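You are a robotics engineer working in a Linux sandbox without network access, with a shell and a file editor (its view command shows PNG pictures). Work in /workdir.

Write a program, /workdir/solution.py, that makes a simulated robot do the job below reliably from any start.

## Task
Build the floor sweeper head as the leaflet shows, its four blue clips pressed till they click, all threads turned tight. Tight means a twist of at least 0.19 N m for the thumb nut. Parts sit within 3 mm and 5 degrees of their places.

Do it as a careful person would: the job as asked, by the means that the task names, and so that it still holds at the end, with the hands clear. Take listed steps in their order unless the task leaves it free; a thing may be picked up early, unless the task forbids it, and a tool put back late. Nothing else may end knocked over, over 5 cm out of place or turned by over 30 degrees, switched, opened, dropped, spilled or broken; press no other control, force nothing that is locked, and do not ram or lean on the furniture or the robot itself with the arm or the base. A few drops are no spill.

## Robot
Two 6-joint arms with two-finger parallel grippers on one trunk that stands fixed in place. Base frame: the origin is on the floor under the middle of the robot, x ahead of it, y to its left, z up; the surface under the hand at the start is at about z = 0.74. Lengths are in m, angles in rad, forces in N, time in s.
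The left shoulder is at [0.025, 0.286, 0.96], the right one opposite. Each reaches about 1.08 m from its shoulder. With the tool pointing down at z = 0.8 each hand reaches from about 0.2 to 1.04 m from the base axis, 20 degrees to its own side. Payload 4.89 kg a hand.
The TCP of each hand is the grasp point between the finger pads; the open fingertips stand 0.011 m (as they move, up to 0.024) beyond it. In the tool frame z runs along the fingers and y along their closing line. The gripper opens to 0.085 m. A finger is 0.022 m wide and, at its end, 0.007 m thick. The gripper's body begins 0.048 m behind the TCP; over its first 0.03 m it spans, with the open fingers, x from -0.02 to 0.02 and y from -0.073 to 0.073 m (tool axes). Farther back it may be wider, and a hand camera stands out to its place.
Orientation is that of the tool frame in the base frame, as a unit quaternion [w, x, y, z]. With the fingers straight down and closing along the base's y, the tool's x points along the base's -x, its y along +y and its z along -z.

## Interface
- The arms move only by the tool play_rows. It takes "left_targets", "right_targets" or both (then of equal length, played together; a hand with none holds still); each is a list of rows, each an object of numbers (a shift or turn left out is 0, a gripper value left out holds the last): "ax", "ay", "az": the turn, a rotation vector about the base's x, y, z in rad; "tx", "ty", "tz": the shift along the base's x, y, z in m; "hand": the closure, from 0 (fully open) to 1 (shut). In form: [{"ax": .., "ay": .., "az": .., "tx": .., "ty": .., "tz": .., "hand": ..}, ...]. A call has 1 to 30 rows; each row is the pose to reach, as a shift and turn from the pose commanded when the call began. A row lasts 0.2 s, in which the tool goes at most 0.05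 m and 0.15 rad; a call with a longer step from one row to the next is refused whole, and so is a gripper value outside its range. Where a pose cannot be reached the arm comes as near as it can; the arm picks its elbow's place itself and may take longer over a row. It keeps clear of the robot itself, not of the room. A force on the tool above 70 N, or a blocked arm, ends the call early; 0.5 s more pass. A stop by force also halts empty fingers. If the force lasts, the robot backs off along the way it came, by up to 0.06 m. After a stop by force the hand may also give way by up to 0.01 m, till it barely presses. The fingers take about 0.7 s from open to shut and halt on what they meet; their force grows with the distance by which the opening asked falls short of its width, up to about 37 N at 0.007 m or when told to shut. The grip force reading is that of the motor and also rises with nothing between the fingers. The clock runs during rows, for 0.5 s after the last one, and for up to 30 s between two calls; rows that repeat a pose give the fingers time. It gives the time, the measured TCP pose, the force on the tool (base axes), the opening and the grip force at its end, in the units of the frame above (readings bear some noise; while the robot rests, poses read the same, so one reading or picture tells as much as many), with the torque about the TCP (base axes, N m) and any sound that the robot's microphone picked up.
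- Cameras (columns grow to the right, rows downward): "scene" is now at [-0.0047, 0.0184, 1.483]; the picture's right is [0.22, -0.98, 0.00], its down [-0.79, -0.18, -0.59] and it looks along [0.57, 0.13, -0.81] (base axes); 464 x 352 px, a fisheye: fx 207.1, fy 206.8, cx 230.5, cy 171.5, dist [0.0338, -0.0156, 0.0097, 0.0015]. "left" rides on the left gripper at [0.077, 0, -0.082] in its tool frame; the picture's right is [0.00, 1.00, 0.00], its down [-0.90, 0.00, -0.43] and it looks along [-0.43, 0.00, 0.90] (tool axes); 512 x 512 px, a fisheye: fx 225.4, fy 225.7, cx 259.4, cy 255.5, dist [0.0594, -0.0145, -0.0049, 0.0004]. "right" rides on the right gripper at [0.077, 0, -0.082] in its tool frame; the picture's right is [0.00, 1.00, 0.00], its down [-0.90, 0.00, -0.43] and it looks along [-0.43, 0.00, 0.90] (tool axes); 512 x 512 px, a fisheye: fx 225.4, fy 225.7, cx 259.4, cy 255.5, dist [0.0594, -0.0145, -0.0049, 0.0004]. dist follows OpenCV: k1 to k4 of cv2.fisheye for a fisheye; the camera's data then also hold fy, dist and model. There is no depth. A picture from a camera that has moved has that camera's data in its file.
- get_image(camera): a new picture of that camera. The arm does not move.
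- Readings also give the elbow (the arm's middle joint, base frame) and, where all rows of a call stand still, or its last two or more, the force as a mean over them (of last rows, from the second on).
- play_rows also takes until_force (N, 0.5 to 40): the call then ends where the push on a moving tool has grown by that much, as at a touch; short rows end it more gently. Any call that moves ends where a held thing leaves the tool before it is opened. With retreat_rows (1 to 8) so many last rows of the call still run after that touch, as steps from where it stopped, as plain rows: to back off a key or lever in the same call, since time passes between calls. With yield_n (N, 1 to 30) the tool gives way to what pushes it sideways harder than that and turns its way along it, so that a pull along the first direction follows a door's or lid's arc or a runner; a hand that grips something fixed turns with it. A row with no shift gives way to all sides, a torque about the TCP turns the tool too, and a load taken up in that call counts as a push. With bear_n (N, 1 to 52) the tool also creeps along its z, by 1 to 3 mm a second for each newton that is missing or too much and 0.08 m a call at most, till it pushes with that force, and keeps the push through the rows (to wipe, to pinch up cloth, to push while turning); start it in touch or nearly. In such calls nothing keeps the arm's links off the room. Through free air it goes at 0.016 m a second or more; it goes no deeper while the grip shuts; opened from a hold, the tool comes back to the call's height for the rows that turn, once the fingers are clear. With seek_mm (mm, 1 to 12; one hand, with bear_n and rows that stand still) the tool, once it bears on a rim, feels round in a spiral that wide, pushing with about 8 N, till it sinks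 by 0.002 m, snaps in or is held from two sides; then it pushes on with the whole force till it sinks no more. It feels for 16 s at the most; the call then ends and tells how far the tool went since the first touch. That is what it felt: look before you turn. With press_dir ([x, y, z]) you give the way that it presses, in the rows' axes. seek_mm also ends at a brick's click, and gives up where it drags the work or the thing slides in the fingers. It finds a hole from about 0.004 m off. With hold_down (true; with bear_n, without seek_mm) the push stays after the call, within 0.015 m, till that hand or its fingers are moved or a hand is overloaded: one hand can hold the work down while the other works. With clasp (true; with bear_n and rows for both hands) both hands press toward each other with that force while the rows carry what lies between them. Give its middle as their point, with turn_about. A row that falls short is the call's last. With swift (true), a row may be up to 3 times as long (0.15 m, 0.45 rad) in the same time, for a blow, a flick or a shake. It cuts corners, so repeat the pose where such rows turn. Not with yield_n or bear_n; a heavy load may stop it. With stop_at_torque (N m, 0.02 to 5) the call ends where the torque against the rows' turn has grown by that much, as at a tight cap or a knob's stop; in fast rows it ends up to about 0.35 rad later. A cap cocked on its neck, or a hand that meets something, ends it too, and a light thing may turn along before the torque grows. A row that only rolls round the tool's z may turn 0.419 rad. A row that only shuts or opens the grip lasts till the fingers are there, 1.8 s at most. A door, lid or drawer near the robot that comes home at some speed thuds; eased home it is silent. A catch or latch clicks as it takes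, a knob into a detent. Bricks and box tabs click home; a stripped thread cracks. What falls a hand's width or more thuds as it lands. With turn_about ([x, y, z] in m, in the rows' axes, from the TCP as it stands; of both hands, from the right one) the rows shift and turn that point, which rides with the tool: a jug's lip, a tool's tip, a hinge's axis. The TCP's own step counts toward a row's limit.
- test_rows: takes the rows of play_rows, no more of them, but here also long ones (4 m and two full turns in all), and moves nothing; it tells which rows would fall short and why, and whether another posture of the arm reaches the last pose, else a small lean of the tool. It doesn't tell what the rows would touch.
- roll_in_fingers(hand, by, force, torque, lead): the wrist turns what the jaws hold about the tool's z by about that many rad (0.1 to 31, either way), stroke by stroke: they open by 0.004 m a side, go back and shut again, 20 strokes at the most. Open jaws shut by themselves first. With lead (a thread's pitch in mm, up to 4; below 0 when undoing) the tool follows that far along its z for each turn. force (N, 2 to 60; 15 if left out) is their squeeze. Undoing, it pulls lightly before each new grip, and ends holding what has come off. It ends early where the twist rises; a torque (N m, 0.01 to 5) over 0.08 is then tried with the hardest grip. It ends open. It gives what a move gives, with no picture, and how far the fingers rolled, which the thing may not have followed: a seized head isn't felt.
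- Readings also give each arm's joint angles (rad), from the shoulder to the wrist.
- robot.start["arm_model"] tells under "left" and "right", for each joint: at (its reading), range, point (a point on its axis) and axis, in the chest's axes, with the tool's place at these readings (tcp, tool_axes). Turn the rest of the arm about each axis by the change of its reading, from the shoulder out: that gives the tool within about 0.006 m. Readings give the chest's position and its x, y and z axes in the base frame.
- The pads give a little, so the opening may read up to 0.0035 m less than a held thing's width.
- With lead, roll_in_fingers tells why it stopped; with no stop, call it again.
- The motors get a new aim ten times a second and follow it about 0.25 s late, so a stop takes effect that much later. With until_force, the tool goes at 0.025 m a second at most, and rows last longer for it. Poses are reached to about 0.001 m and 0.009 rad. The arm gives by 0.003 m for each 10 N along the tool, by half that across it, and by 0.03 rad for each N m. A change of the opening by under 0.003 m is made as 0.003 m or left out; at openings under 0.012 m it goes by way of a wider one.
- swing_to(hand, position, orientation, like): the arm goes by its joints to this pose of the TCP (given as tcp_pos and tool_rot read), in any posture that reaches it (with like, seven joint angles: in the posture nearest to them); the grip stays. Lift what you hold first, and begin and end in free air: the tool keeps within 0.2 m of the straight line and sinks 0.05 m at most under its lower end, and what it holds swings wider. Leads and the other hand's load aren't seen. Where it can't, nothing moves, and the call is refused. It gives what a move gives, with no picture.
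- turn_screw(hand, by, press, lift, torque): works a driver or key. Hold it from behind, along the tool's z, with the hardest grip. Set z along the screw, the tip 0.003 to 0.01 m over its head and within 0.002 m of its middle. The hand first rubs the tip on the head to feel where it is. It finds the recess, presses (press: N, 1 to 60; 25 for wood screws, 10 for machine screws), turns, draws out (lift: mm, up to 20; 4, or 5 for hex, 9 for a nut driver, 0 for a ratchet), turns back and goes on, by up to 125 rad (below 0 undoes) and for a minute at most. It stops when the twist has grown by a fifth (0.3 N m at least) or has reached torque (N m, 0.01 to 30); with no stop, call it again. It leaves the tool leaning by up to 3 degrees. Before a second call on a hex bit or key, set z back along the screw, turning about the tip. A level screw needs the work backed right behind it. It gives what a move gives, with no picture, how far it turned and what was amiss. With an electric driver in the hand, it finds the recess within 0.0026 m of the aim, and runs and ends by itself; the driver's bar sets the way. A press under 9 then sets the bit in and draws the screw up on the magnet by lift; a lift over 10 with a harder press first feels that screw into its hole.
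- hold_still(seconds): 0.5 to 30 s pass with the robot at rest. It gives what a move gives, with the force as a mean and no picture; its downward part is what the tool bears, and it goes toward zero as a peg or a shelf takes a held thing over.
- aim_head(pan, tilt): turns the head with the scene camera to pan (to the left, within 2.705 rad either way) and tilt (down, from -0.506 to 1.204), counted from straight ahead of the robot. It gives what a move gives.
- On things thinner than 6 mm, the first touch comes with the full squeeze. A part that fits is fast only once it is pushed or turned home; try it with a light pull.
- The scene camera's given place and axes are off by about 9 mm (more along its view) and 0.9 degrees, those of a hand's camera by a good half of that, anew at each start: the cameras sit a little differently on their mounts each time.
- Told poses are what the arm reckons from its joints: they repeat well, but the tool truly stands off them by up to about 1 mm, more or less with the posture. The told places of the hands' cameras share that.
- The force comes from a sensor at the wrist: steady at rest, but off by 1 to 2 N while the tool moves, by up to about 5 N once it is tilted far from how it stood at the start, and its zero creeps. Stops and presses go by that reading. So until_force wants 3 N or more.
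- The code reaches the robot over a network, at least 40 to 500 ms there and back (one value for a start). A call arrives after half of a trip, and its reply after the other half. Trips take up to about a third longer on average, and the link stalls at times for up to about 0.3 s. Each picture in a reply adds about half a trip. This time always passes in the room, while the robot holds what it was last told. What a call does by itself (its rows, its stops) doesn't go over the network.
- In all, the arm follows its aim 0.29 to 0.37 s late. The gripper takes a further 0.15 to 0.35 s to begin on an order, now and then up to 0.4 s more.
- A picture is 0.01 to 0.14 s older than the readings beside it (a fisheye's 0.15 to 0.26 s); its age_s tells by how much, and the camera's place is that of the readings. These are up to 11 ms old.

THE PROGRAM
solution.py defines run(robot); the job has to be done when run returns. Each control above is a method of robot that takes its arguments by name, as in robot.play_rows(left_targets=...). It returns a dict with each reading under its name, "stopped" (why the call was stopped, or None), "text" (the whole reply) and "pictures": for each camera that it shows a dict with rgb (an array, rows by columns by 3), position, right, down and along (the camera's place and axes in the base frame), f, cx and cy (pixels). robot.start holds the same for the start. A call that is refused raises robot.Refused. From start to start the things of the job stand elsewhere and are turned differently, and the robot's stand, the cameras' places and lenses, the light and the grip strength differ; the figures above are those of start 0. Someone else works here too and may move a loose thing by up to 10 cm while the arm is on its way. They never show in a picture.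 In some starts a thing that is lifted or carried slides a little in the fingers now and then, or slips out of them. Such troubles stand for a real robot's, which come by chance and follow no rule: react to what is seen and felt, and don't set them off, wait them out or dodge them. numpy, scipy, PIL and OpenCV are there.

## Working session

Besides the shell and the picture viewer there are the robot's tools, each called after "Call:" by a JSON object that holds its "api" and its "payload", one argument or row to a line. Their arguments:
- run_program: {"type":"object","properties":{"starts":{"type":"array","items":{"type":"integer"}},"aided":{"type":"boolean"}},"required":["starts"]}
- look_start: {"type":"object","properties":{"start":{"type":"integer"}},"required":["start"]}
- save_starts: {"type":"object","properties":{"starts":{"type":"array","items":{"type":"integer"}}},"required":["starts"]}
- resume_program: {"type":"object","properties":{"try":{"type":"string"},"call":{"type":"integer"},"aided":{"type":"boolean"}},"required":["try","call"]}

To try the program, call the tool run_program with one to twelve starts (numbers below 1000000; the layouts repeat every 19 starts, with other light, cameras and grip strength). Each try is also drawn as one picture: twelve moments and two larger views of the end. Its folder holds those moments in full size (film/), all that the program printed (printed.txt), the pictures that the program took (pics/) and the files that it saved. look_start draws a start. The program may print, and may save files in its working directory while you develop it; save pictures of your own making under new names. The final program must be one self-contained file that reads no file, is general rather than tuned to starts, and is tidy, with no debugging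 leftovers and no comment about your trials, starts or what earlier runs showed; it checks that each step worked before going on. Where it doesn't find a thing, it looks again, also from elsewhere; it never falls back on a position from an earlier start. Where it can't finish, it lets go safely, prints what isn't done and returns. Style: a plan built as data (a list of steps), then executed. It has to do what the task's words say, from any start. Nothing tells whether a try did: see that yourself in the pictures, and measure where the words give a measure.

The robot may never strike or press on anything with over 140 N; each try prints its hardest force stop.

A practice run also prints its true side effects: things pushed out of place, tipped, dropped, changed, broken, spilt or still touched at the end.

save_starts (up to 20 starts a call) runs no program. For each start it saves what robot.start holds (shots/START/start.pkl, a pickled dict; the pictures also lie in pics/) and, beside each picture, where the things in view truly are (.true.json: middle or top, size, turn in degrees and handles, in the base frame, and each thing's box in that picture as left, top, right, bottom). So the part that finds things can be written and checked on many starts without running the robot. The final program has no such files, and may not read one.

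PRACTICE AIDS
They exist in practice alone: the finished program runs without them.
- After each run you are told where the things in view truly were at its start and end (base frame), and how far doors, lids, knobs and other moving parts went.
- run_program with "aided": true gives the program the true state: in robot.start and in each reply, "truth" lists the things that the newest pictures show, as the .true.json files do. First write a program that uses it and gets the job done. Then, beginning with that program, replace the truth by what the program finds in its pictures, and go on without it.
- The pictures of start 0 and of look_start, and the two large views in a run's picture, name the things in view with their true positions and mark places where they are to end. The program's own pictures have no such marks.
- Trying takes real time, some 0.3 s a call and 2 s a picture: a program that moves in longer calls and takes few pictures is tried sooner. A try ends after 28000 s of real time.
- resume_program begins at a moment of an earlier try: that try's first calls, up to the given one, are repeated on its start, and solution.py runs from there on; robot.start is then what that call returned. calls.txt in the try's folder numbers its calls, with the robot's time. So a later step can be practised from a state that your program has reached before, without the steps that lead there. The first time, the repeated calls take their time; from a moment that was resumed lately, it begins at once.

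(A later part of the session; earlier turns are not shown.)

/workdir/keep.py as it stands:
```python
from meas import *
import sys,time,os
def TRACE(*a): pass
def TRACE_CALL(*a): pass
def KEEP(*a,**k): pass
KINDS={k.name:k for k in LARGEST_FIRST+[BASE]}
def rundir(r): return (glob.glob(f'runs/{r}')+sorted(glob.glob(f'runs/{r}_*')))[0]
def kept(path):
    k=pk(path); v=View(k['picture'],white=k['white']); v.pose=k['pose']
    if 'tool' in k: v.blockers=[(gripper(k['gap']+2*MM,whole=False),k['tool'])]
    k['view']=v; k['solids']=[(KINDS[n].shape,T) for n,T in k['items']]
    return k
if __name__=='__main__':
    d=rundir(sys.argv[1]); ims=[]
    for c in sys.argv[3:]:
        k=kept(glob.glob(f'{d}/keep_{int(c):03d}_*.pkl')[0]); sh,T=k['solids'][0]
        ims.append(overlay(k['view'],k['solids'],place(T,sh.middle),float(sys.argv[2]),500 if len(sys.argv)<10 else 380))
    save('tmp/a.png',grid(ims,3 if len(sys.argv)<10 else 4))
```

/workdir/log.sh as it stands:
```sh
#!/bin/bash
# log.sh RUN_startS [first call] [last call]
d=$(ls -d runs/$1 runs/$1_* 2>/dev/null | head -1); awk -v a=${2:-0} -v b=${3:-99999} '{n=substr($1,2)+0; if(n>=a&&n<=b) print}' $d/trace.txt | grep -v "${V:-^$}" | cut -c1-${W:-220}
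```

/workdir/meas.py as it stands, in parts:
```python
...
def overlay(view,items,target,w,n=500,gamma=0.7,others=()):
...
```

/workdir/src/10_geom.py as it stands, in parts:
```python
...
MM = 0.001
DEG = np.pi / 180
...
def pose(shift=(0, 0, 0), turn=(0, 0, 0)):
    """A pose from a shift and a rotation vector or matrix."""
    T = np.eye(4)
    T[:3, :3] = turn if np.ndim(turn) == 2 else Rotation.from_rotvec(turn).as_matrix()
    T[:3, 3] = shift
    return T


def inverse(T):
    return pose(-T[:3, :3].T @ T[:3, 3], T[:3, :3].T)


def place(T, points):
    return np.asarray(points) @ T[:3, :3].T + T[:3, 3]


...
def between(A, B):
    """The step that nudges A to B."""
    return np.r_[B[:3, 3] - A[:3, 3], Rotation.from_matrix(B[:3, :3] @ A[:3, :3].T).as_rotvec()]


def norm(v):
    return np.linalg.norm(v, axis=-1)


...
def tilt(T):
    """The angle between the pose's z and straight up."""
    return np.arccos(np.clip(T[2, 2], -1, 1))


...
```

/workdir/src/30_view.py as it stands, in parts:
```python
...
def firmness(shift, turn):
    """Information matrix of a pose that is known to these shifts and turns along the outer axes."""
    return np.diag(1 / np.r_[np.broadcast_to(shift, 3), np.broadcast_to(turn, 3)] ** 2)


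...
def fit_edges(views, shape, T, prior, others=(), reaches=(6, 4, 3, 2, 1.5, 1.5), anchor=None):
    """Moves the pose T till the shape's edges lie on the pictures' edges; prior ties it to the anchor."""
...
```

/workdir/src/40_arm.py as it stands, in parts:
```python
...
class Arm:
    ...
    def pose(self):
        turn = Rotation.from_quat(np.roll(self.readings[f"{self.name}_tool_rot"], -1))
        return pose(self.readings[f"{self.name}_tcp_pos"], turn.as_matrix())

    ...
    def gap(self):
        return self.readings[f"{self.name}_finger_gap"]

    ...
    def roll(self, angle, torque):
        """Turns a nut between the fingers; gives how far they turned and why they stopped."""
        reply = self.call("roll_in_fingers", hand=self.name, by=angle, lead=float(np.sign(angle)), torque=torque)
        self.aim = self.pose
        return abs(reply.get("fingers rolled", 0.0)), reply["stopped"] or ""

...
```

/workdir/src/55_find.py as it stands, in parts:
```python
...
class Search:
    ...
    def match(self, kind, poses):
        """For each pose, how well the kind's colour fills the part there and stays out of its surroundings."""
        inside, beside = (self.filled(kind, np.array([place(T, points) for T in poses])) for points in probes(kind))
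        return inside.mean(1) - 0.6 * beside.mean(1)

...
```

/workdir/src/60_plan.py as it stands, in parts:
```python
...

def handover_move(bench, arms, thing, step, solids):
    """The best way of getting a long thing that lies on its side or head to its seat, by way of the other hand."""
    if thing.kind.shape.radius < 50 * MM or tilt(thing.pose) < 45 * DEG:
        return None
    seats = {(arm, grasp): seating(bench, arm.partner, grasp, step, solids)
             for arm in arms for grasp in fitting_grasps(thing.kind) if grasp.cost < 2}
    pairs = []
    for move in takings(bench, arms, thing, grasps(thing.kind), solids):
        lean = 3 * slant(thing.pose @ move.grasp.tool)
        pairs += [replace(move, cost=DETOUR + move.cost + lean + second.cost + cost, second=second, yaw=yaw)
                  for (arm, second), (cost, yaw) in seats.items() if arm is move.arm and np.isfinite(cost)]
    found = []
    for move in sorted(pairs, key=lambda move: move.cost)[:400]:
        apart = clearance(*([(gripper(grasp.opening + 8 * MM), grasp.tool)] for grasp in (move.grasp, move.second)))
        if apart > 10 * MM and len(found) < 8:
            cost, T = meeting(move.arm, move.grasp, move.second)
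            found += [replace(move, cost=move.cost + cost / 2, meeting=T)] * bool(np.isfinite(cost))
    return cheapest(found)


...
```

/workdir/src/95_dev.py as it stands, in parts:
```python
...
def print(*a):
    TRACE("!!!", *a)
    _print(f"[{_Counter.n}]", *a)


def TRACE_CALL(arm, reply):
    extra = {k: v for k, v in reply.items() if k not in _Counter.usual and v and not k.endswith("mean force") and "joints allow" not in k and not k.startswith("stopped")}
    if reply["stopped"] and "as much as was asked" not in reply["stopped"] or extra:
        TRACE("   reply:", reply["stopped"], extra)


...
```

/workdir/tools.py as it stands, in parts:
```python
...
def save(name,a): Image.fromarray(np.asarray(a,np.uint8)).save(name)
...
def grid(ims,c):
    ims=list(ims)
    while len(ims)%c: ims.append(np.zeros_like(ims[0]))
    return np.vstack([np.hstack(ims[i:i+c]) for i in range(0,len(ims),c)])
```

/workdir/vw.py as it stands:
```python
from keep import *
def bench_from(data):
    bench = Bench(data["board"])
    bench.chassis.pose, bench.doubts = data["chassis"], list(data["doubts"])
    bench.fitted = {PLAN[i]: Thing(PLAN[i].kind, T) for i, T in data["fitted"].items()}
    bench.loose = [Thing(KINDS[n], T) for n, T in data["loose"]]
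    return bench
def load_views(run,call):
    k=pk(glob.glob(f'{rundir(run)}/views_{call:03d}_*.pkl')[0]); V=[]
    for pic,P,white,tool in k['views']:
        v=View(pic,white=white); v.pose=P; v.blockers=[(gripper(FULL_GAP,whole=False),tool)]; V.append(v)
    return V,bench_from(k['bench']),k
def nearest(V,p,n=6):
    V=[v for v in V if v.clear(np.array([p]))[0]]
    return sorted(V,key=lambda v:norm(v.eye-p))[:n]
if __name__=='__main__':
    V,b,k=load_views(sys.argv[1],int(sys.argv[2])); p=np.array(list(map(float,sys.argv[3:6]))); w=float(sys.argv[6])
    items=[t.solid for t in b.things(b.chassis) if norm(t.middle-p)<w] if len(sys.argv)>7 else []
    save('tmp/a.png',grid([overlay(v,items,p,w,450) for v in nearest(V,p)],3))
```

```bash
cd /workdir && V="chassis \|== step" W=210 ./log.sh 013_start41 385 440; for s in 38 40 41 42 43 44 45 48; do echo "-- $s"; grep -B1 "TRUTH" runs/013_start$s/trace.txt | grep -v "^--" | cut -c1-150 | head -24; done
```

```text
[388]    tight -0.0 0.1 -0.3 -0.0 0.0 -0.0 0.52 77  loose 0.1 0.1 -0.4 -0.0 0.5 -0.0 0.52 77
[388] sight -0.0 0.1 -0.3 -0.0 0.0 -0.0 0.52 77
[390]    tight -0.0 0.0 -0.5 -0.0 0.0 -0.0 0.48 77  loose 0.0 0.0 -0.5 -0.0 0.2 -0.0 0.48 77
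[390] sight -0.0 0.0 -0.5 -0.0 0.0 -0.0 0.48 77
[392]    height -0.2 -0.2 12.3 0.0 -0.1 -0.1 [-0.8, -0.2, 0.5]
[393]    height -0.3 -0.4 11.8 -0.1 -0.1 -0.1 [-3.4, -2.1, 12.2]
[394]    reply: None {'the right tool went since the first touch': [-0.0004, -0.0017, -0.0007]}
[394]    height -1.4 -2.8 6.2 -0.5 -0.1 -0.7 [-1.1, 8.6, 6.6]
[398] measure thumb nut -0.9 -2.3 -0.3 1.3 -0.6 -0.0 0.75 102
[398]    colour 0.9 seen 1.0
[402] inspect thumb nut moved -1.3 -2.6 0.7 tilt 0 (0.67, 0.74, [(110, 0.74, 2), (77, 0.5, -2)])
[402] !!! thumb nut at x 0, y -55 mm on the chassis: the thumb nut does not sit in its place.
[402] move right thumb nut cost -2.0 grasp 0.0256 0.1 0 at 580.0 -61.1 826.7 -0.0 -0.0 89.9  
[407] !!! thumb nut at x 0, y -55 mm on the chassis: the thumb nut does not come loose.
-- 38
[344] sight 0.9 0.0 -0.3 -0.0 4.5 0.0 0.54 98
[344]       TRUTH off -0.2 -0.2 -1.0 tilt 0 mine 5
[391] inspect roller comb moved -0.7 -1.4 2.6 tilt 2 (1.09, 0.61, [(153, 0.61, 2), (93, 0.34, -2)])
[391]       TRUTH off -0.5 1.5 -1.8 tilt 0 mine 2
[422] sight -0.3 -0.2 5.5 0.0 -1.1 0.0 0.56 171
[422]       TRUTH off 0.1 3.0 4.2 tilt 0 mine 1
[424] sight 0.3 -0.1 0.1 -0.0 0.0 0.2 0.61 162
[424]       TRUTH off 0.1 3.3 4.6 tilt 1 mine 0
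[430] measure roller comb 1.2 0.0 0.1 1.0 -0.6 0.3 0.76 171
[430]       TRUTH off -0.6 2.2 9.8 tilt 0 mine 1
[475] measure roller comb 0.8 3.2 4.9 -0.1 -2.3 0.4 0.33 426
[475]       TRUTH off 0.2 -0.4 5.2 tilt 0 mine 2
[509] measure roller comb 1.3 2.0 2.0 -4.6 -0.3 -0.8 0.27 418
[509]       TRUTH off -0.9 -0.4 8.2 tilt 0 mine 5
[564] sight 0.5 0.3 -1.8 0.1 -1.2 0.1 0.55 166
[564]       TRUTH off -0.3 -1.3 -2.0 tilt 0 mine 1
-- 40
[205] sight 0.8 0.1 0.4 -0.0 5.2 0.0 0.44 127
[205]       TRUTH off -0.6 0.2 0.5 tilt 1 mine 5
[207] sight -0.0 -0.1 -0.0 -0.0 0.0 0.0 0.32 127
[207]       TRUTH off -1.2 -0.2 -0.2 tilt 5 mine 0
-- 41
[324] measure roller comb 0.1 -0.3 -1.1 -0.7 -0.6 -0.4 0.61 414
[324]       TRUTH off -1.6 -1.2 1.1 tilt 0 mine 1
[369] sight 0.1 0.1 -2.4 0.0 0.8 -0.0 0.37 84
[369]       TRUTH off 0.4 1.0 -2.5 tilt 1 mine 0
[371] sight 0.0 0.1 0.2 0.0 0.0 -0.0 0.39 87
[371]       TRUTH off 1.1 0.6 -3.0 tilt 1 mine 0
-- 42
[62] look for bearing block at 602.6 558.8 750.0 found ('615.7 533.3 761.6', 0, (1.03, 0.54, [(130, 0.54, 2), (83, 0.49, -2), (55, 0.39, 0)]))
[62]       TRUTH off -1.7 -0.3 1.4 tilt 0 mine 0
[71] sight 0.1 0.4 1.3 0.0 0.0 0.0 0.61 172
[71]       TRUTH off -0.5 1.6 2.4 tilt 0 mine 0
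[73] sight 0.1 0.1 0.2 0.0 0.2 -0.0 0.57 171
[73]       TRUTH off -1.0 1.5 2.3 tilt 0 mine 0
[203] sight 1.0 -0.1 0.2 0.0 6.5 -0.0 0.53 130
[203]       TRUTH off 0.1 -0.0 -0.4 tilt 2 mine 7
[205] sight -0.0 -0.0 0.1 -0.0 0.0 0.0 0.38 130
[205]       TRUTH off -0.8 0.1 -1.4 tilt 5 mine 0
[420] inspect thumb nut moved 0.2 -0.2 1.1 tilt 0 (1.14, 0.72, [(105, 0.72, 2), (69, 0.47, -2)])
[420]       TRUTH off -0.1 -0.6 -2.7 tilt 0 mine 0
[425] sight 0.1 0.1 -4.2 0.0 0.5 0.0 0.38 77
[425]       TRUTH off 0.5 0.8 -2.9 tilt 0 mine 0
[427] sight -0.0 0.1 0.1 0.0 0.0 0.0 0.33 86
[427]       TRUTH off 0.1 0.6 -2.3 tilt 1 mine 0
-- 43
-- 44
[182] sight 0.9 -0.2 0.1 0.0 6.1 -0.0 0.45 128
[182]       TRUTH off 0.3 0.9 0.1 tilt 1 mine 6
[184] sight -0.0 -0.0 0.1 -0.0 0.0 0.0 0.34 128
[184]       TRUTH off 0.2 0.9 0.3 tilt 6 mine 0
-- 45
[165] sight 1.2 -0.1 -2.0 -0.0 7.6 0.0 0.37 127
[165]       TRUTH off 0.1 0.1 -1.8 tilt 1 mine 8
[167] sight 0.1 -0.1 0.9 -0.0 0.0 0.0 0.29 127
[167]       TRUTH off -0.3 0.4 -1.8 tilt 7 mine 0
[187] sight 0.9 0.1 -2.0 -0.0 5.7 0.0 0.38 127
[187]       TRUTH off 0.3 0.2 -1.7 tilt 1 mine 6
[189] sight -0.0 -0.0 -0.3 -0.0 0.0 0.0 0.26 127
[189]       TRUTH off 0.1 0.2 -2.4 tilt 6 mine 0
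[212] sight 0.8 -0.4 -0.6 -0.1 5.9 0.0 0.38 107
[212]       TRUTH off -0.5 -0.6 -1.0 tilt 1 mine 6
[233] sight 0.3 0.0 -2.1 -0.0 2.1 0.0 0.25 125
[233]       TRUTH off -0.2 0.6 -2.2 tilt 1 mine 2
[235] sight 0.0 0.1 0.5 -0.0 0.0 0.0 0.22 125
[235]       TRUTH off 0.7 0.5 -2.2 tilt 2 mine 0
-- 48
[164] sight 1.4 -0.2 -0.1 -0.0 9.4 0.0 0.34 133
[164]       TRUTH off -0.3 0.8 -1.3 tilt 0 mine 9
[166] sight -0.1 -0.1 -0.4 -0.0 0.0 0.0 0.34 111
[166]       TRUTH off -0.6 1.1 -1.8 tilt 10 mine 0
[188] sight 1.3 0.1 -1.0 -0.1 8.3 0.1 0.4 131
[188]       TRUTH off -0.5 -0.2 0.0 tilt 1 mine 8
[190] sight -0.0 0.1 -0.5 -0.0 -0.0 0.0 0.29 131
[190]       TRUTH off -0.1 -0.3 -0.3 tilt 7 mine 0
[255] sight 0.6 -0.1 0.1 -0.0 0.0 0.0 0.55 116
[255]       TRUTH off 0.1 -0.9 -2.3 tilt 1 mine 0
[387] sight -3.5 0.6 -4.3 0.1 -30.6 0.0 0.44 73
[387]       TRUTH off 0.3 0.1 -1.2 tilt 2 mine 31
```

```bash
cd /workdir && sed -i 's/and not k.startswith("stopped")}/and not k.startswith("stop")}/' src/95_dev.py && sed -i '/stops so far.*}$/{/reply: None {.stops so far/d}' runs/013_start38/trace.txt; for d in runs/012_* runs/013_*; do awk -v d=$d '/ move (left|right)/{k=$4" "$5} /\] sight/{ if ($3*$3+$5*$5>2.5 || $7*$7>4) print d,k,$0}' $d/trace.txt; done | cut -c6-120 | grep -v clip
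```

```text
012_start23 bearing block [113] sight -0.3 -0.7 -1.6 -0.0 -1.0 -0.0 0.47 159
012_start23 roller comb [280] sight 3.0 0.2 -3.6 -0.0 3.1 -0.2 0.43 118
012_start23 roller comb [284] sight -2.3 -0.2 4.2 -0.0 -2.8 -0.0 0.71 119
012_start23 thumb nut [443] sight 0.2 -0.0 -3.2 0.0 1.9 0.0 0.44 77
012_start27 roller comb [147] sight 1.6 -0.4 -0.4 -0.0 -0.6 -0.3 0.7 118
012_start27 roller comb [308] sight -1.6 -0.2 -0.6 0.0 -0.6 -0.2 0.45 155
012_start27 hood cost [384] sight -1.7 -0.2 -0.2 0.1 0.1 0.1 0.69 215
012_start27 thumb nut [556] sight 0.0 0.1 -3.8 -0.0 1.0 0.0 0.6 84
012_start27 thumb nut [580] sight 0.0 0.0 -1.9 0.0 1.0 -0.0 0.69 77
012_start27 thumb nut [592] sight 0.0 0.0 -1.9 -0.0 1.2 -0.0 0.71 77
012_start28 hood cost [359] sight 2.0 -0.3 0.1 0.0 0.1 -0.1 0.72 183
012_start28 thumb nut [411] sight -0.0 0.3 -2.8 0.0 -0.4 0.0 0.4 100
012_start32 roller comb [294] sight 0.8 -0.1 -1.5 -0.0 0.3 0.3 0.43 116
013_start38 roller comb [379] sight -0.4 0.1 2.8 0.0 -2.3 0.2 0.64 120
013_start38 roller comb [422] sight -0.3 -0.2 5.5 0.0 -1.1 0.0 0.56 171
013_start38 pole bracket [564] sight 0.5 0.3 -1.8 0.1 -1.2 0.1 0.55 166
013_start40 roller comb [289] sight 0.5 0.7 3.5 -0.1 -1.9 -0.1 0.47 161
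013_start41 bearing block [93] sight -0.8 -0.2 -0.5 0.0 -2.7 -0.0 0.35 191
013_start41 pole bracket [351] sight 0.1 0.2 -1.8 0.1 -1.1 0.0 0.58 164
013_start41 thumb nut [369] sight 0.1 0.1 -2.4 0.0 0.8 -0.0 0.37 84
013_start42 roller comb [314] sight 1.8 1.0 0.1 0.2 -0.1 0.1 0.43 271
013_start42 roller comb [328] sight -1.6 0.0 -0.2 0.0 0.0 -0.1 0.61 130
013_start42 pole bracket [407] sight 0.9 0.5 -2.2 0.3 -1.3 0.0 0.52 161
013_start42 thumb nut [425] sight 0.1 0.1 -4.2 0.0 0.5 0.0 0.38 77
013_start42 thumb nut [442] sight 0.3 0.2 -2.7 0.0 1.9 0.0 0.37 84
013_start43 pole bracket [372] sight 1.0 0.3 -1.5 0.1 -1.2 0.1 0.55 165
013_start44 bearing block [113] sight -0.8 -0.3 -1.2 -0.0 -2.7 0.0 0.39 191
013_start48 thumb nut [387] sight -3.5 0.6 -4.3 0.1 -30.6 0.0 0.44 73
```

```bash
cd /workdir && ./py - <<'EOF'
from vw import *
ims=[]
for run,c in (('013_start48',164),('013_start45',165),('013_start44',182),('013_start48',387),('013_start42',425),('013_start38',422)):
    k=kept(glob.glob(f'{rundir(run)}/keep_{c:03d}_*.pkl')[0]); sh,T=k['solids'][0]
    ims.append(overlay(k['view'],k['solids'],place(T,sh.middle),max(0.06,sh.radius*2.4),500))
save('tmp/a.png',grid(ims,3))
EOF
```

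```text
(no output)
```

View /workdir/tmp/a.png

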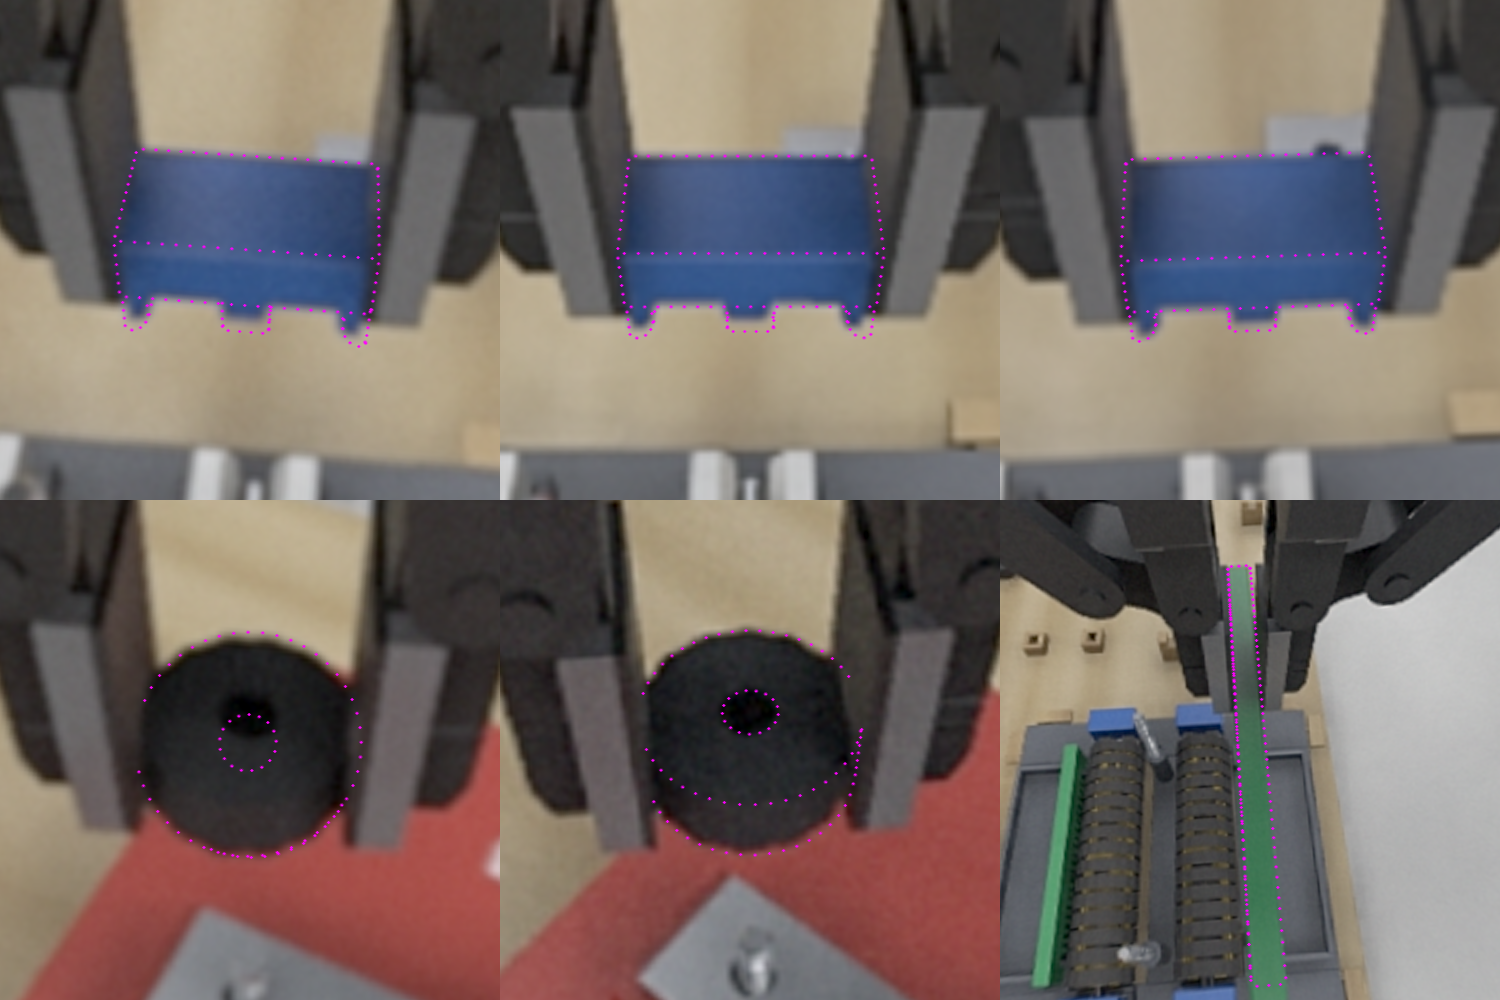

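```bash
cd /workdir && cat > slides.py <<'EOF'
from vw import *
import re,ast
def replies(d):
    R={}
    for blk in open(d+'/replies.txt').read().split('--- ')[1:]:
        n=int(blk.split()[0]); r={'name':blk.split()[1]}
        for m in re.finditer(r'^(\w+): (\[.*\]|[-\d.]+)$',blk,re.M): r[m[1]]=ast.literal_eval(m[2])
        R[n]=r
    return R
def truth(d):
    T={}
    for l in open(d+'/truth.txt'):
        n=int(l[1:l.index(']')]); T[n]=[(m[1].strip(),np.array(ast.literal_eval(m[2])),float(m[3]),float(m[4])) for m in re.finditer(r'([a-z ]+) (\[.*?\]) (\S+) ([\d.]+)',l[l.index(']')+1:])]
    return T
def tool(r,a): return pose(r[a+'_tcp_pos'],Rotation.from_quat(np.roll(r[a+'_tool_rot'],-1)).as_matrix())
if __name__=='__main__':
  for d in sorted(sum((glob.glob(f'runs/{p}*') for p in sys.argv[1:]),[])):
    R,T=replies(d),truth(d); out=[]; L=open(d+'/trace.txt').read().split('\n'); slips=sum('left the tool' in l and '!!!' in l for l in L)
    for i,l in enumerate(L):
        m=re.match(r'\[(\d+)\] move (\w+) (.*) cost',l)
        if not m or 'handover' in l: continue
        c,a,kind=int(m[1]),m[2],m[3]
        nxt=next((x for x in L[i+1:] if '] sight' in x or '!!!' in x or '] move' in x),'')
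        if '] sight' not in nxt: continue
        s=int(nxt[1:nxt.index(']')])
        gs=[n for n in range(c+2,s) if a+'_finger_gap' in R[n] and a+'_finger_gap' in R[n-1] and R[n][a+'_finger_gap']<R[n-1][a+'_finger_gap']-0.002]
        if not gs: continue
        G=tool(R[gs[-1]],a); k=pk(f'{d}/keep_{s:03d}_sight.pkl'); S=k['tool']
        def near(n,P):
            c=[t for t in T.get(n,[]) if t[0].endswith(kind)]
            return min(c,key=lambda t:norm(t[1]-P[:3,3])) if c else None
        t0,t1=near(max(n for n in T if n<=c),G),near(s,S)
        if not t0 or not t1: continue
        dv=(place(inverse(S),t1[1])-place(inverse(G),t0[1]))*1000
        if abs(dv[0])>1.6 or abs(dv[2])>1.6 or (abs(t1[3]-t0[3])>2.5 and 'roller' not in kind): out.append(f"[{s}] {kind.split()[-1]} {dv.round(1)} tilt {t0[3]:.0f}->{t1[3]:.0f}")
    print(d[5:],'slips',slips,' | '.join(out))
EOF
./py slides.py 012 013 | cut -c1-400
```

```text
012_start23 slips 0 [234] clip [-1.7  0.3  0.5] tilt 180->90 | [246] clip [-1.2 -0.3 -1. ] tilt 90->2 | [443] nut [-0.2 -1.2 -2.4] tilt 0->2
012_start27 slips 4 [496] nut [-1.3 -0.3  0.1] tilt 180->90 | [556] nut [-0.1  0.1 -3.7] tilt 90->88 | [580] nut [-0.6  0.4 -1.9] tilt 90->89 | [592] nut [ 0.1  0.2 -1.8] tilt 90->89
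012_start28 slips 0 [244] clip [-0.8 -0.3 -0. ] tilt 90->0 | [411] nut [ 0.4  1.2 -2.2] tilt 0->0
012_start32 slips 0 
013_start38 slips 3 [92] block [0.5 0.6 2.6] tilt 0->0 | [546] hood [ 0.6  0.9 -0.2] tilt 4->0
013_start40 slips 0 [289] comb [-0.4  0.4  2. ] tilt 0->0
013_start41 slips 0 [290] box [-0.3  1.6  0.7] tilt 10->1 | [308] box [1.8 1.  0.1] tilt 0->1
013_start42 slips 1 [226] clip [-0.4  0.7 -0.4] tilt 0->4 | [249] clip [-0.2 -0.5 -0.1] tilt 180->90 | [261] clip [-1.  -0.6  0.6] tilt 90->0 | [425] nut [-0.7  1.1 -3.9] tilt 0->0 | [442] nut [ 0.1  1.3 -2.7] tilt 0->2
013_start43 slips 0 
013_start44 slips 1 
013_start45 slips 0 [165] clip [ 0.9  1.  -1.7] tilt 0->1
013_start48 slips 1 [255] comb [ 0.3 -0.2  3.4] tilt 0->1 | [337] hood [-0.1  1.   0.2] tilt 4->0
```

```bash
cd /workdir && cat > inhand.py <<'EOF'
from slides import *
def sights(kind,runs=('012','013'),first=True):
    out=[]
    for d in sorted(sum((glob.glob(f'runs/{p}*') for p in runs),[])):
        L=open(d+'/trace.txt').read().split('\n'); cur=None; n=0
        for l in L:
            m=re.match(r'\[(\d+)\] move (\w+) (.*) cost',l)
            if m: cur=m[3]; n=0; mv=l
            m=re.match(r'\[(\d+)\] sight (\S+) (\S+) (\S+) (\S+) (\S+) (\S+)',l)
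            if m and cur.endswith(kind):
                n+=1
                if n>1 and first: continue
                k=kept(f'{d}/keep_{int(m[1]):03d}_sight.pkl'); step=np.array([float(m[i]) for i in range(2,8)])*np.repeat((MM,DEG),3)
                H=inverse(k['tool'])@k['solids'][0][1]
                H0=pose(H[:3,3]-step[:3],Rotation.from_rotvec(-step[3:]).as_matrix()@H[:3,:3])
                k['start']=k['tool']@H0; k['name']=f"{d[5:]}:{m[1]}"; k['move']=mv; k['kind']=KINDS[k['items'][0][0]]
                t=[t for t in k['truth'] if t['name'].endswith(k['kind'].name)]
                k['true']=min(t,key=lambda t:norm(t['centre']-k['tool'][:3,3])) if t else None
                out.append(k)
    return out
def play_prior(tool,T,shift,turn):
    pads=place(tool,20*MM*Z); axes,lever=tool[:3,:3],T[:3,3]-pads
    spread=np.block([[axes,np.cross(axes.T,lever).T],[np.zeros((3,3)),axes]])
    return np.linalg.inv(spread@np.linalg.inv(firmness(shift,turn))@spread.T)
if __name__=='__main__':
    K=sights(sys.argv[1]); ims=[]
    K=[k for k in K if 'aside' not in k['move']]
    for k in K[::max(1,len(K)//6)][:6]:
        sh=k['kind'].shape
        f=fit_edges([k['view']],sh,k['start'],play_prior(k['tool'],k['start'],np.array([0.5,0.3,3])*MM,0.3*DEG),(),(5,3,2,1.5,1.5))
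        print(k['name'],(between(inverse(k['tool'])@k['start'],inverse(k['tool'])@f.pose)[:3]*1000).round(1),round(f.support,2),f.count,k['true'] and ((k['true']['centre']-place(f.pose,sh.middle))*1000).round(1))
        ims.append(overlay(k['view'],[(sh,f.pose)],place(f.pose,sh.middle),sh.radius*2.2,500,gamma=0.55))
    save('tmp/a.png',grid(ims,3))
EOF
./py inhand.py clip
```

```text
012_start23:165 [-0.2  0.3 -0.4] 0.52 107 [ 1.1 -1.   0.3]
012_start27:267 [-0.2  0.1 -0.1] 0.42 126 [ 0.4 -0.1  0.1]
012_start32:209 [-0.2 -0.1 -0.7] 0.34 128 [ 0.3  0.9 -0.8]
013_start40:205 [-0.2  0.2  0.6] 0.39 125 [-0.5 -0.   0.7]
013_start42:180 [-0.2 -0.  -0.6] 0.39 127 [ 0.1 -0.  -1.7]
013_start43:250 [-0.   0.3 -0.5] 0.35 83 [ 0.7 -0.5 -0. ]
```

View /workdir/tmp/a.png

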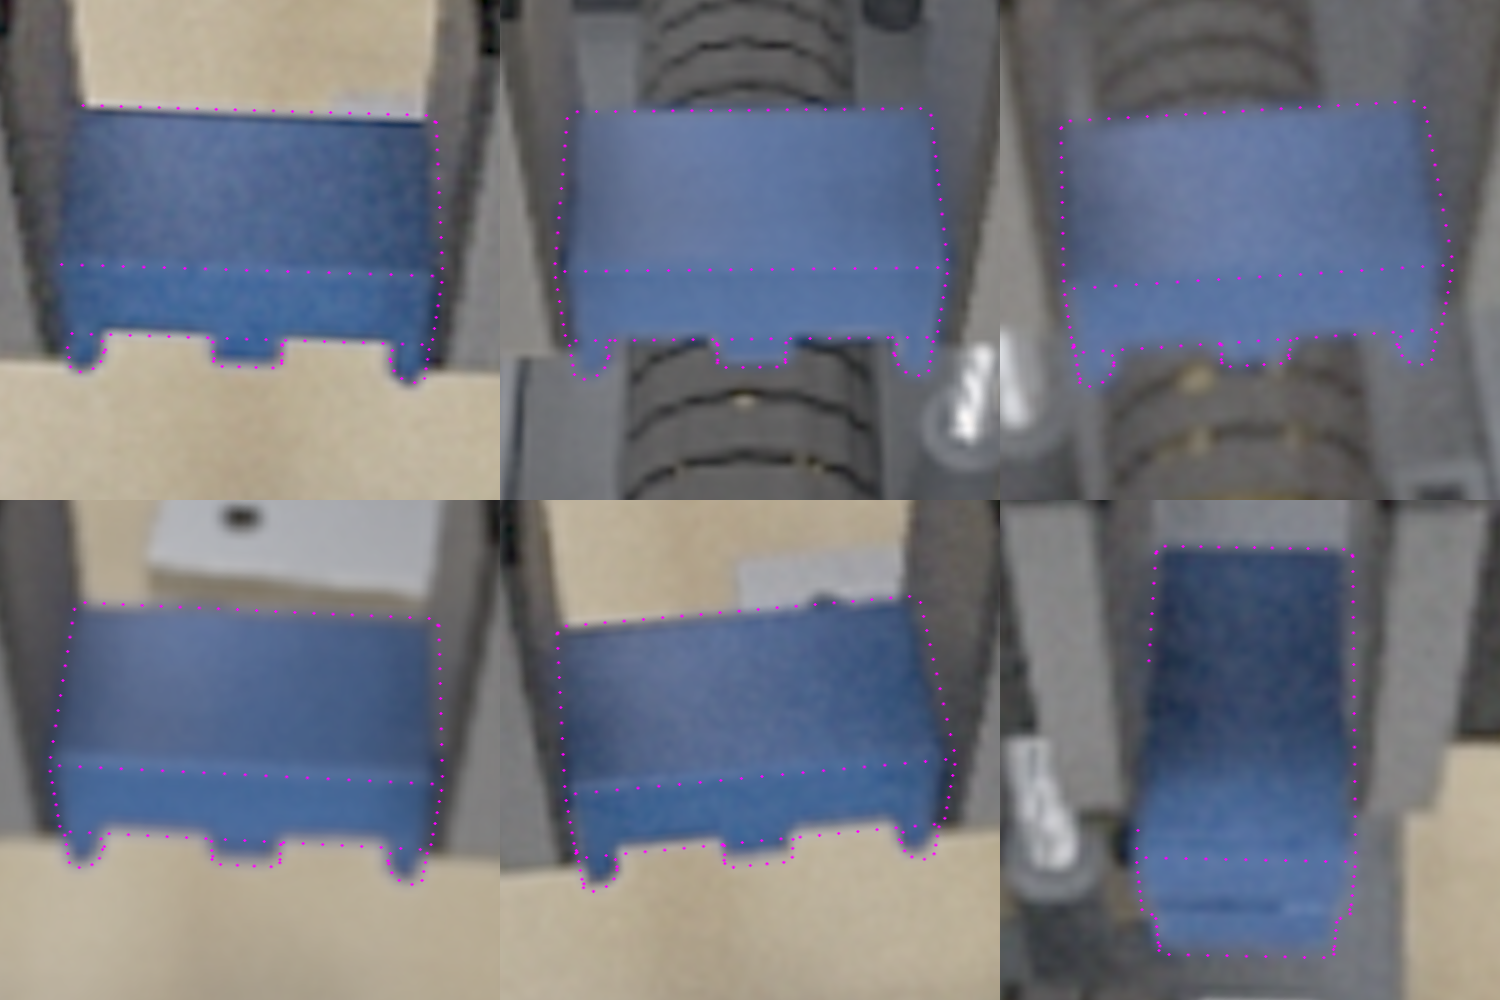

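```bash
cd /workdir && cat > tmp/t4.py <<'EOF'
from inhand import *
for kind in sys.argv[1:]:
    K=[k for k in sights(kind) if k['true'] and 'aside' not in k['move'] and 'handover' not in k['move']]
    sh=K[0]['kind'].shape; print(kind,len(K))
    for name,sx,sz,sp in (('dead',0,0,0),('x.5 z3 p.3',0.5,3,0.3),('x1 z3 p.3',1,3,0.3),('x3 z3 p.3',3,3,0.3),('x1 z3 p1',1,3,1),('x3 z3 p1',3,3,1),('x3 z4 p4',3,4,4.6)):
        E=[];S=[]
        for k in K:
            T=k['start']
            if sx:
                f=fit_edges([k['view']],sh,T,play_prior(k['tool'],T,np.array([sx,0.3,sz])*MM,np.array([0.3,sp,0.3])*DEG),(),(6,4,3,2,1.5,1.5)); T=f.pose; S.append(f.support)
            e=k['tool'][:3,:3].T@(place(T,sh.middle)-k['true']['centre'])*1000
            E.append([*e,abs(tilt(T)/DEG-k['true']['tilt']) if kind!='brush roller' else abs(T[2,1])/DEG])
        E=np.array(E); print(f'  {name:11s} mean',E.mean(0).round(1),'sd',E.std(0).round(1),'max',np.abs(E).max(0).round(1),'support',np.percentile(S,[0,10,50]).round(2) if S else '')
EOF
./py tmp/t4.py block clip nut "brush roller" > tmp/o1.txt & ./py tmp/t4.py comb box hood bracket > tmp/o2.txt; wait; cat tmp/o1.txt tmp/o2.txt
```

```text
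block 48
  dead        mean [-0.1 -0.1 -0.1  0.6] sd [0.7 0.4 0.6 0.5] max [1.7 1.2 1.9 1.9] support 
  x.5 z3 p.3  mean [-0.3  0.  -0.4  0.6] sd [0.7 0.6 0.9 0.5] max [1.6 1.3 2.9 1.9] support [0.25 0.34 0.47]
  x1 z3 p.3   mean [-0.8  0.   0.3  0.6] sd [0.6 0.6 0.7 0.5] max [2.  1.3 2.8 1.9] support [0.27 0.37 0.5 ]
  x3 z3 p.3   mean [-1.6  0.1  1.2  0.6] sd [0.7 0.6 0.7 0.5] max [3.3 1.3 2.8 1.9] support [0.3  0.41 0.52]
  x1 z3 p1    mean [-0.8  0.1  0.3  0.6] sd [0.6 0.6 0.7 0.4] max [2.1 1.3 2.9 1.7] support [0.27 0.37 0.5 ]
  x3 z3 p1    mean [-1.5  0.1  1.2  0.6] sd [0.7 0.6 0.7 0.4] max [3.3 1.3 2.8 1.7] support [0.3  0.41 0.52]
  x3 z4 p4    mean [-1.6  0.1  1.4  0.6] sd [0.8 0.6 0.8 0.4] max [3.4 1.3 3.  1.7] support [0.32 0.41 0.52]
clip 47
  dead        mean [-0.1  0.1 -0.1  0.8] sd [0.6 0.5 0.8 0.6] max [1.3 1.2 2.5 3.7] support 
  x.5 z3 p.3  mean [-0.2  0.1 -0.4  0.8] sd [0.6 0.5 0.8 0.6] max [1.5 1.1 2.  3.8] support [0.25 0.3  0.39]
  x1 z3 p.3   mean [-0.8  0.1  0.3  0.8] sd [0.6 0.5 0.7 0.6] max [2.  1.2 2.1 3.8] support [0.29 0.33 0.44]
  x3 z3 p.3   mean [-1.7  0.1  1.5  0.8] sd [0.8 0.5 0.7 0.6] max [3.5 1.3 3.2 3.8] support [0.29 0.37 0.52]
  x1 z3 p1    mean [-0.8  0.1  0.3  0.8] sd [0.6 0.5 0.7 0.6] max [2.  1.2 2.1 3.8] support [0.29 0.33 0.44]
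  x3 z3 p1    mean [-1.8  0.1  1.5  0.8] sd [0.7 0.5 0.7 0.6] max [3.5 1.3 3.1 3.7] support [0.32 0.37 0.52]
  x3 z4 p4    mean [-1.8  0.1  1.6  1.2] sd [0.8 0.5 0.7 1.1] max [3.7 1.3 3.8 5. ] support [0.3  0.37 0.53]
nut 19
  dead        mean [ 0.2  0.  -0.1  0.8] sd [0.6 0.5 0.9 0.6] max [1.4 1.1 2.1 1.9] support 
  x.5 z3 p.3  mean [-0.   0.1 -1.3  0.8] sd [0.6 0.6 0.7 0.6] max [1.5 1.1 2.6 1.9] support [0.22 0.39 0.46]
  x1 z3 p.3   mean [-0.4  0.1 -0.8  0.8] sd [0.5 0.6 0.6 0.6] max [1.7 1.2 1.9 1.9] support [0.22 0.39 0.49]
  x3 z3 p.3   mean [-0.9  0.1 -0.3  0.8] sd [0.5 0.6 0.5 0.6] max [1.9 1.2 1.6 1.9] support [0.23 0.44 0.5 ]
  x1 z3 p1    mean [-0.4  0.1 -0.8  0.8] sd [0.5 0.6 0.6 0.5] max [1.7 1.2 1.9 1.9] support [0.22 0.4  0.49]
  x3 z3 p1    mean [-0.9  0.1 -0.2  0.8] sd [0.5 0.6 0.5 0.6] max [1.9 1.2 1.6 1.9] support [0.22 0.44 0.5 ]
  x3 z4 p4    mean [-0.9  0.1 -0.2  0.6] sd [0.6 0.6 0.5 0.4] max [2.  1.2 1.6 1.5] support [0.23 0.44 0.5 ]
brush roller 24
  dead        mean [-0.7  0.1  0.2  0.1] sd [0.6 0.4 0.7 0.1] max [1.9 1.1 1.4 0.3] support 
  x.5 z3 p.3  mean [-0.6  0.2 -0.2  0.1] sd [0.6 0.3 0.6 0.1] max [1.8 1.1 1.6 0.3] support [0.44 0.51 0.58]
  x1 z3 p.3   mean [-0.6  0.2 -0.2  0.1] sd [0.6 0.3 0.6 0.1] max [1.8 1.1 1.6 0.3] support [0.46 0.52 0.58]
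  x3 z3 p.3   mean [-0.6  0.2 -0.2  0.1] sd [0.6 0.3 0.6 0.1] max [1.9 1.1 1.6 0.3] support [0.46 0.52 0.58]
  x1 z3 p1    mean [-0.7  0.2 -0.2  0.3] sd [0.5 0.3 0.7 0.3] max [1.7 1.1 1.6 0.9] support [0.47 0.53 0.59]
  x3 z3 p1    mean [-0.6  0.2 -0.2  0.3] sd [0.5 0.3 0.7 0.3] max [1.7 1.1 1.6 0.9] support [0.49 0.53 0.59]
  x3 z4 p4    mean [-0.7  0.2 -0.3  0.4] sd [0.5 0.3 0.7 0.5] max [1.7 1.1 1.8 1.7] support [0.49 0.54 0.59]
comb 20
  dead        mean [-0.3  0.1 -0.8  1.1] sd [0.5 0.5 0.8 0.7] max [1.5 0.8 2.4 2.8] support 
  x.5 z3 p.3  mean [-0.3  0.3 -0.2  1.1] sd [0.5 0.4 0.8 0.7] max [1.3 1.  1.7 2.8] support [0.4  0.45 0.56]
  x1 z3 p.3   mean [-0.3  0.3 -0.3  1.1] sd [0.5 0.4 0.7 0.7] max [1.  1.  1.9 2.8] support [0.42 0.45 0.57]
  x3 z3 p.3   mean [-0.2  0.3 -0.4  1.1] sd [0.6 0.4 0.8 0.7] max [1.5 1.  1.9 2.8] support [0.41 0.45 0.56]
  x1 z3 p1    mean [-0.3  0.3 -0.3  1. ] sd [0.5 0.4 0.6 0.7] max [1.1 1.  1.9 2.6] support [0.42 0.45 0.56]
  x3 z3 p1    mean [-0.2  0.3 -0.3  1. ] sd [0.6 0.4 0.6 0.7] max [1.6 1.  1.7 2.7] support [0.42 0.45 0.56]
  x3 z4 p4    mean [ 0.1  0.3 -0.5  1.1] sd [0.9 0.4 1.7 0.8] max [2.5 1.  5.4 3.1] support [0.41 0.44 0.55]
box 22
  dead        mean [-0.2  0.  -0.3  0.3] sd [0.5 0.4 0.6 0.3] max [1.1 1.1 1.4 1. ] support 
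  x.5 z3 p.3  mean [-0.2  0.1 -0.5  0.3] sd [0.6 0.5 0.6 0.3] max [1.4 1.2 1.7 0.9] support [0.5  0.57 0.64]
  x1 z3 p.3   mean [-0.1  0.1 -0.5  0.3] sd [0.7 0.5 0.6 0.2] max [1.4 1.3 1.7 0.9] support [0.5  0.57 0.64]
  x3 z3 p.3   mean [-0.1  0.1 -0.5  0.3] sd [0.7 0.5 0.6 0.2] max [1.4 1.3 1.7 0.9] support [0.5  0.57 0.64]
  x1 z3 p1    mean [-0.1  0.1 -0.5  0.3] sd [0.7 0.5 0.6 0.2] max [1.4 1.3 1.7 0.7] support [0.5  0.58 0.65]
  x3 z3 p1    mean [-0.1  0.1 -0.5  0.3] sd [0.7 0.5 0.6 0.2] max [1.4 1.3 1.7 0.7] support [0.5  0.58 0.65]
  x3 z4 p4    mean [-0.1  0.1 -0.6  0.3] sd [0.7 0.5 0.6 0.2] max [1.4 1.3 1.7 0.7] support [0.5  0.57 0.65]
hood 11
  dead        mean [-0.2 -0.1  0.1  0.2] sd [0.6 0.4 0.3 0.2] max [0.9 0.6 0.9 0.6] support 
  x.5 z3 p.3  mean [0.2 0.  0.  0.3] sd [0.6 0.5 0.3 0.1] max [1.2 0.9 0.7 0.5] support [0.63 0.65 0.69]
  x1 z3 p.3   mean [0.2 0.  0.  0.3] sd [0.6 0.5 0.3 0.1] max [1.2 0.9 0.7 0.5] support [0.63 0.65 0.69]
  x3 z3 p.3   mean [0.2 0.  0.  0.3] sd [0.6 0.5 0.3 0.1] max [1.2 0.9 0.7 0.5] support [0.63 0.65 0.69]
  x1 z3 p1    mean [0.2 0.  0.1 0.3] sd [0.6 0.5 0.3 0.1] max [1.2 0.9 0.7 0.5] support [0.63 0.65 0.69]
  x3 z3 p1    mean [0.2 0.  0.1 0.3] sd [0.6 0.5 0.3 0.1] max [1.2 0.9 0.7 0.5] support [0.63 0.65 0.69]
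  x3 z4 p4    mean [0.2 0.  0.1 0.3] sd [0.6 0.5 0.3 0.1] max [1.2 0.9 0.7 0.5] support [0.63 0.65 0.69]
bracket 11
  dead        mean [0.1 0.2 0.1 0.2] sd [0.9 0.4 0.6 0.1] max [1.9 0.7 1.1 0.4] support 
  x.5 z3 p.3  mean [ 0.1  0.2 -0.7  0.3] sd [0.7 0.6 0.7 0.1] max [1.3 1.3 2.2 0.4] support [0.42 0.44 0.48]
  x1 z3 p.3   mean [ 0.2  0.2 -0.7  0.3] sd [0.8 0.6 0.5 0.1] max [1.7 1.3 1.8 0.4] support [0.43 0.46 0.49]
  x3 z3 p.3   mean [ 0.2  0.2 -0.7  0.3] sd [0.8 0.6 0.5 0.1] max [1.8 1.3 1.8 0.4] support [0.44 0.46 0.49]
  x1 z3 p1    mean [ 0.3  0.2 -1.   0.7] sd [0.8 0.6 0.5 0.2] max [1.6 1.4 2.  1.1] support [0.45 0.48 0.53]
  x3 z3 p1    mean [ 0.3  0.2 -1.   0.7] sd [0.9 0.6 0.5 0.2] max [1.7 1.4 2.  1.1] support [0.46 0.48 0.53]
  x3 z4 p4    mean [ 0.4  0.3 -1.2  1. ] sd [1.  0.6 0.5 0.2] max [1.7 1.4 2.  1.3] support [0.49 0.51 0.54]
```

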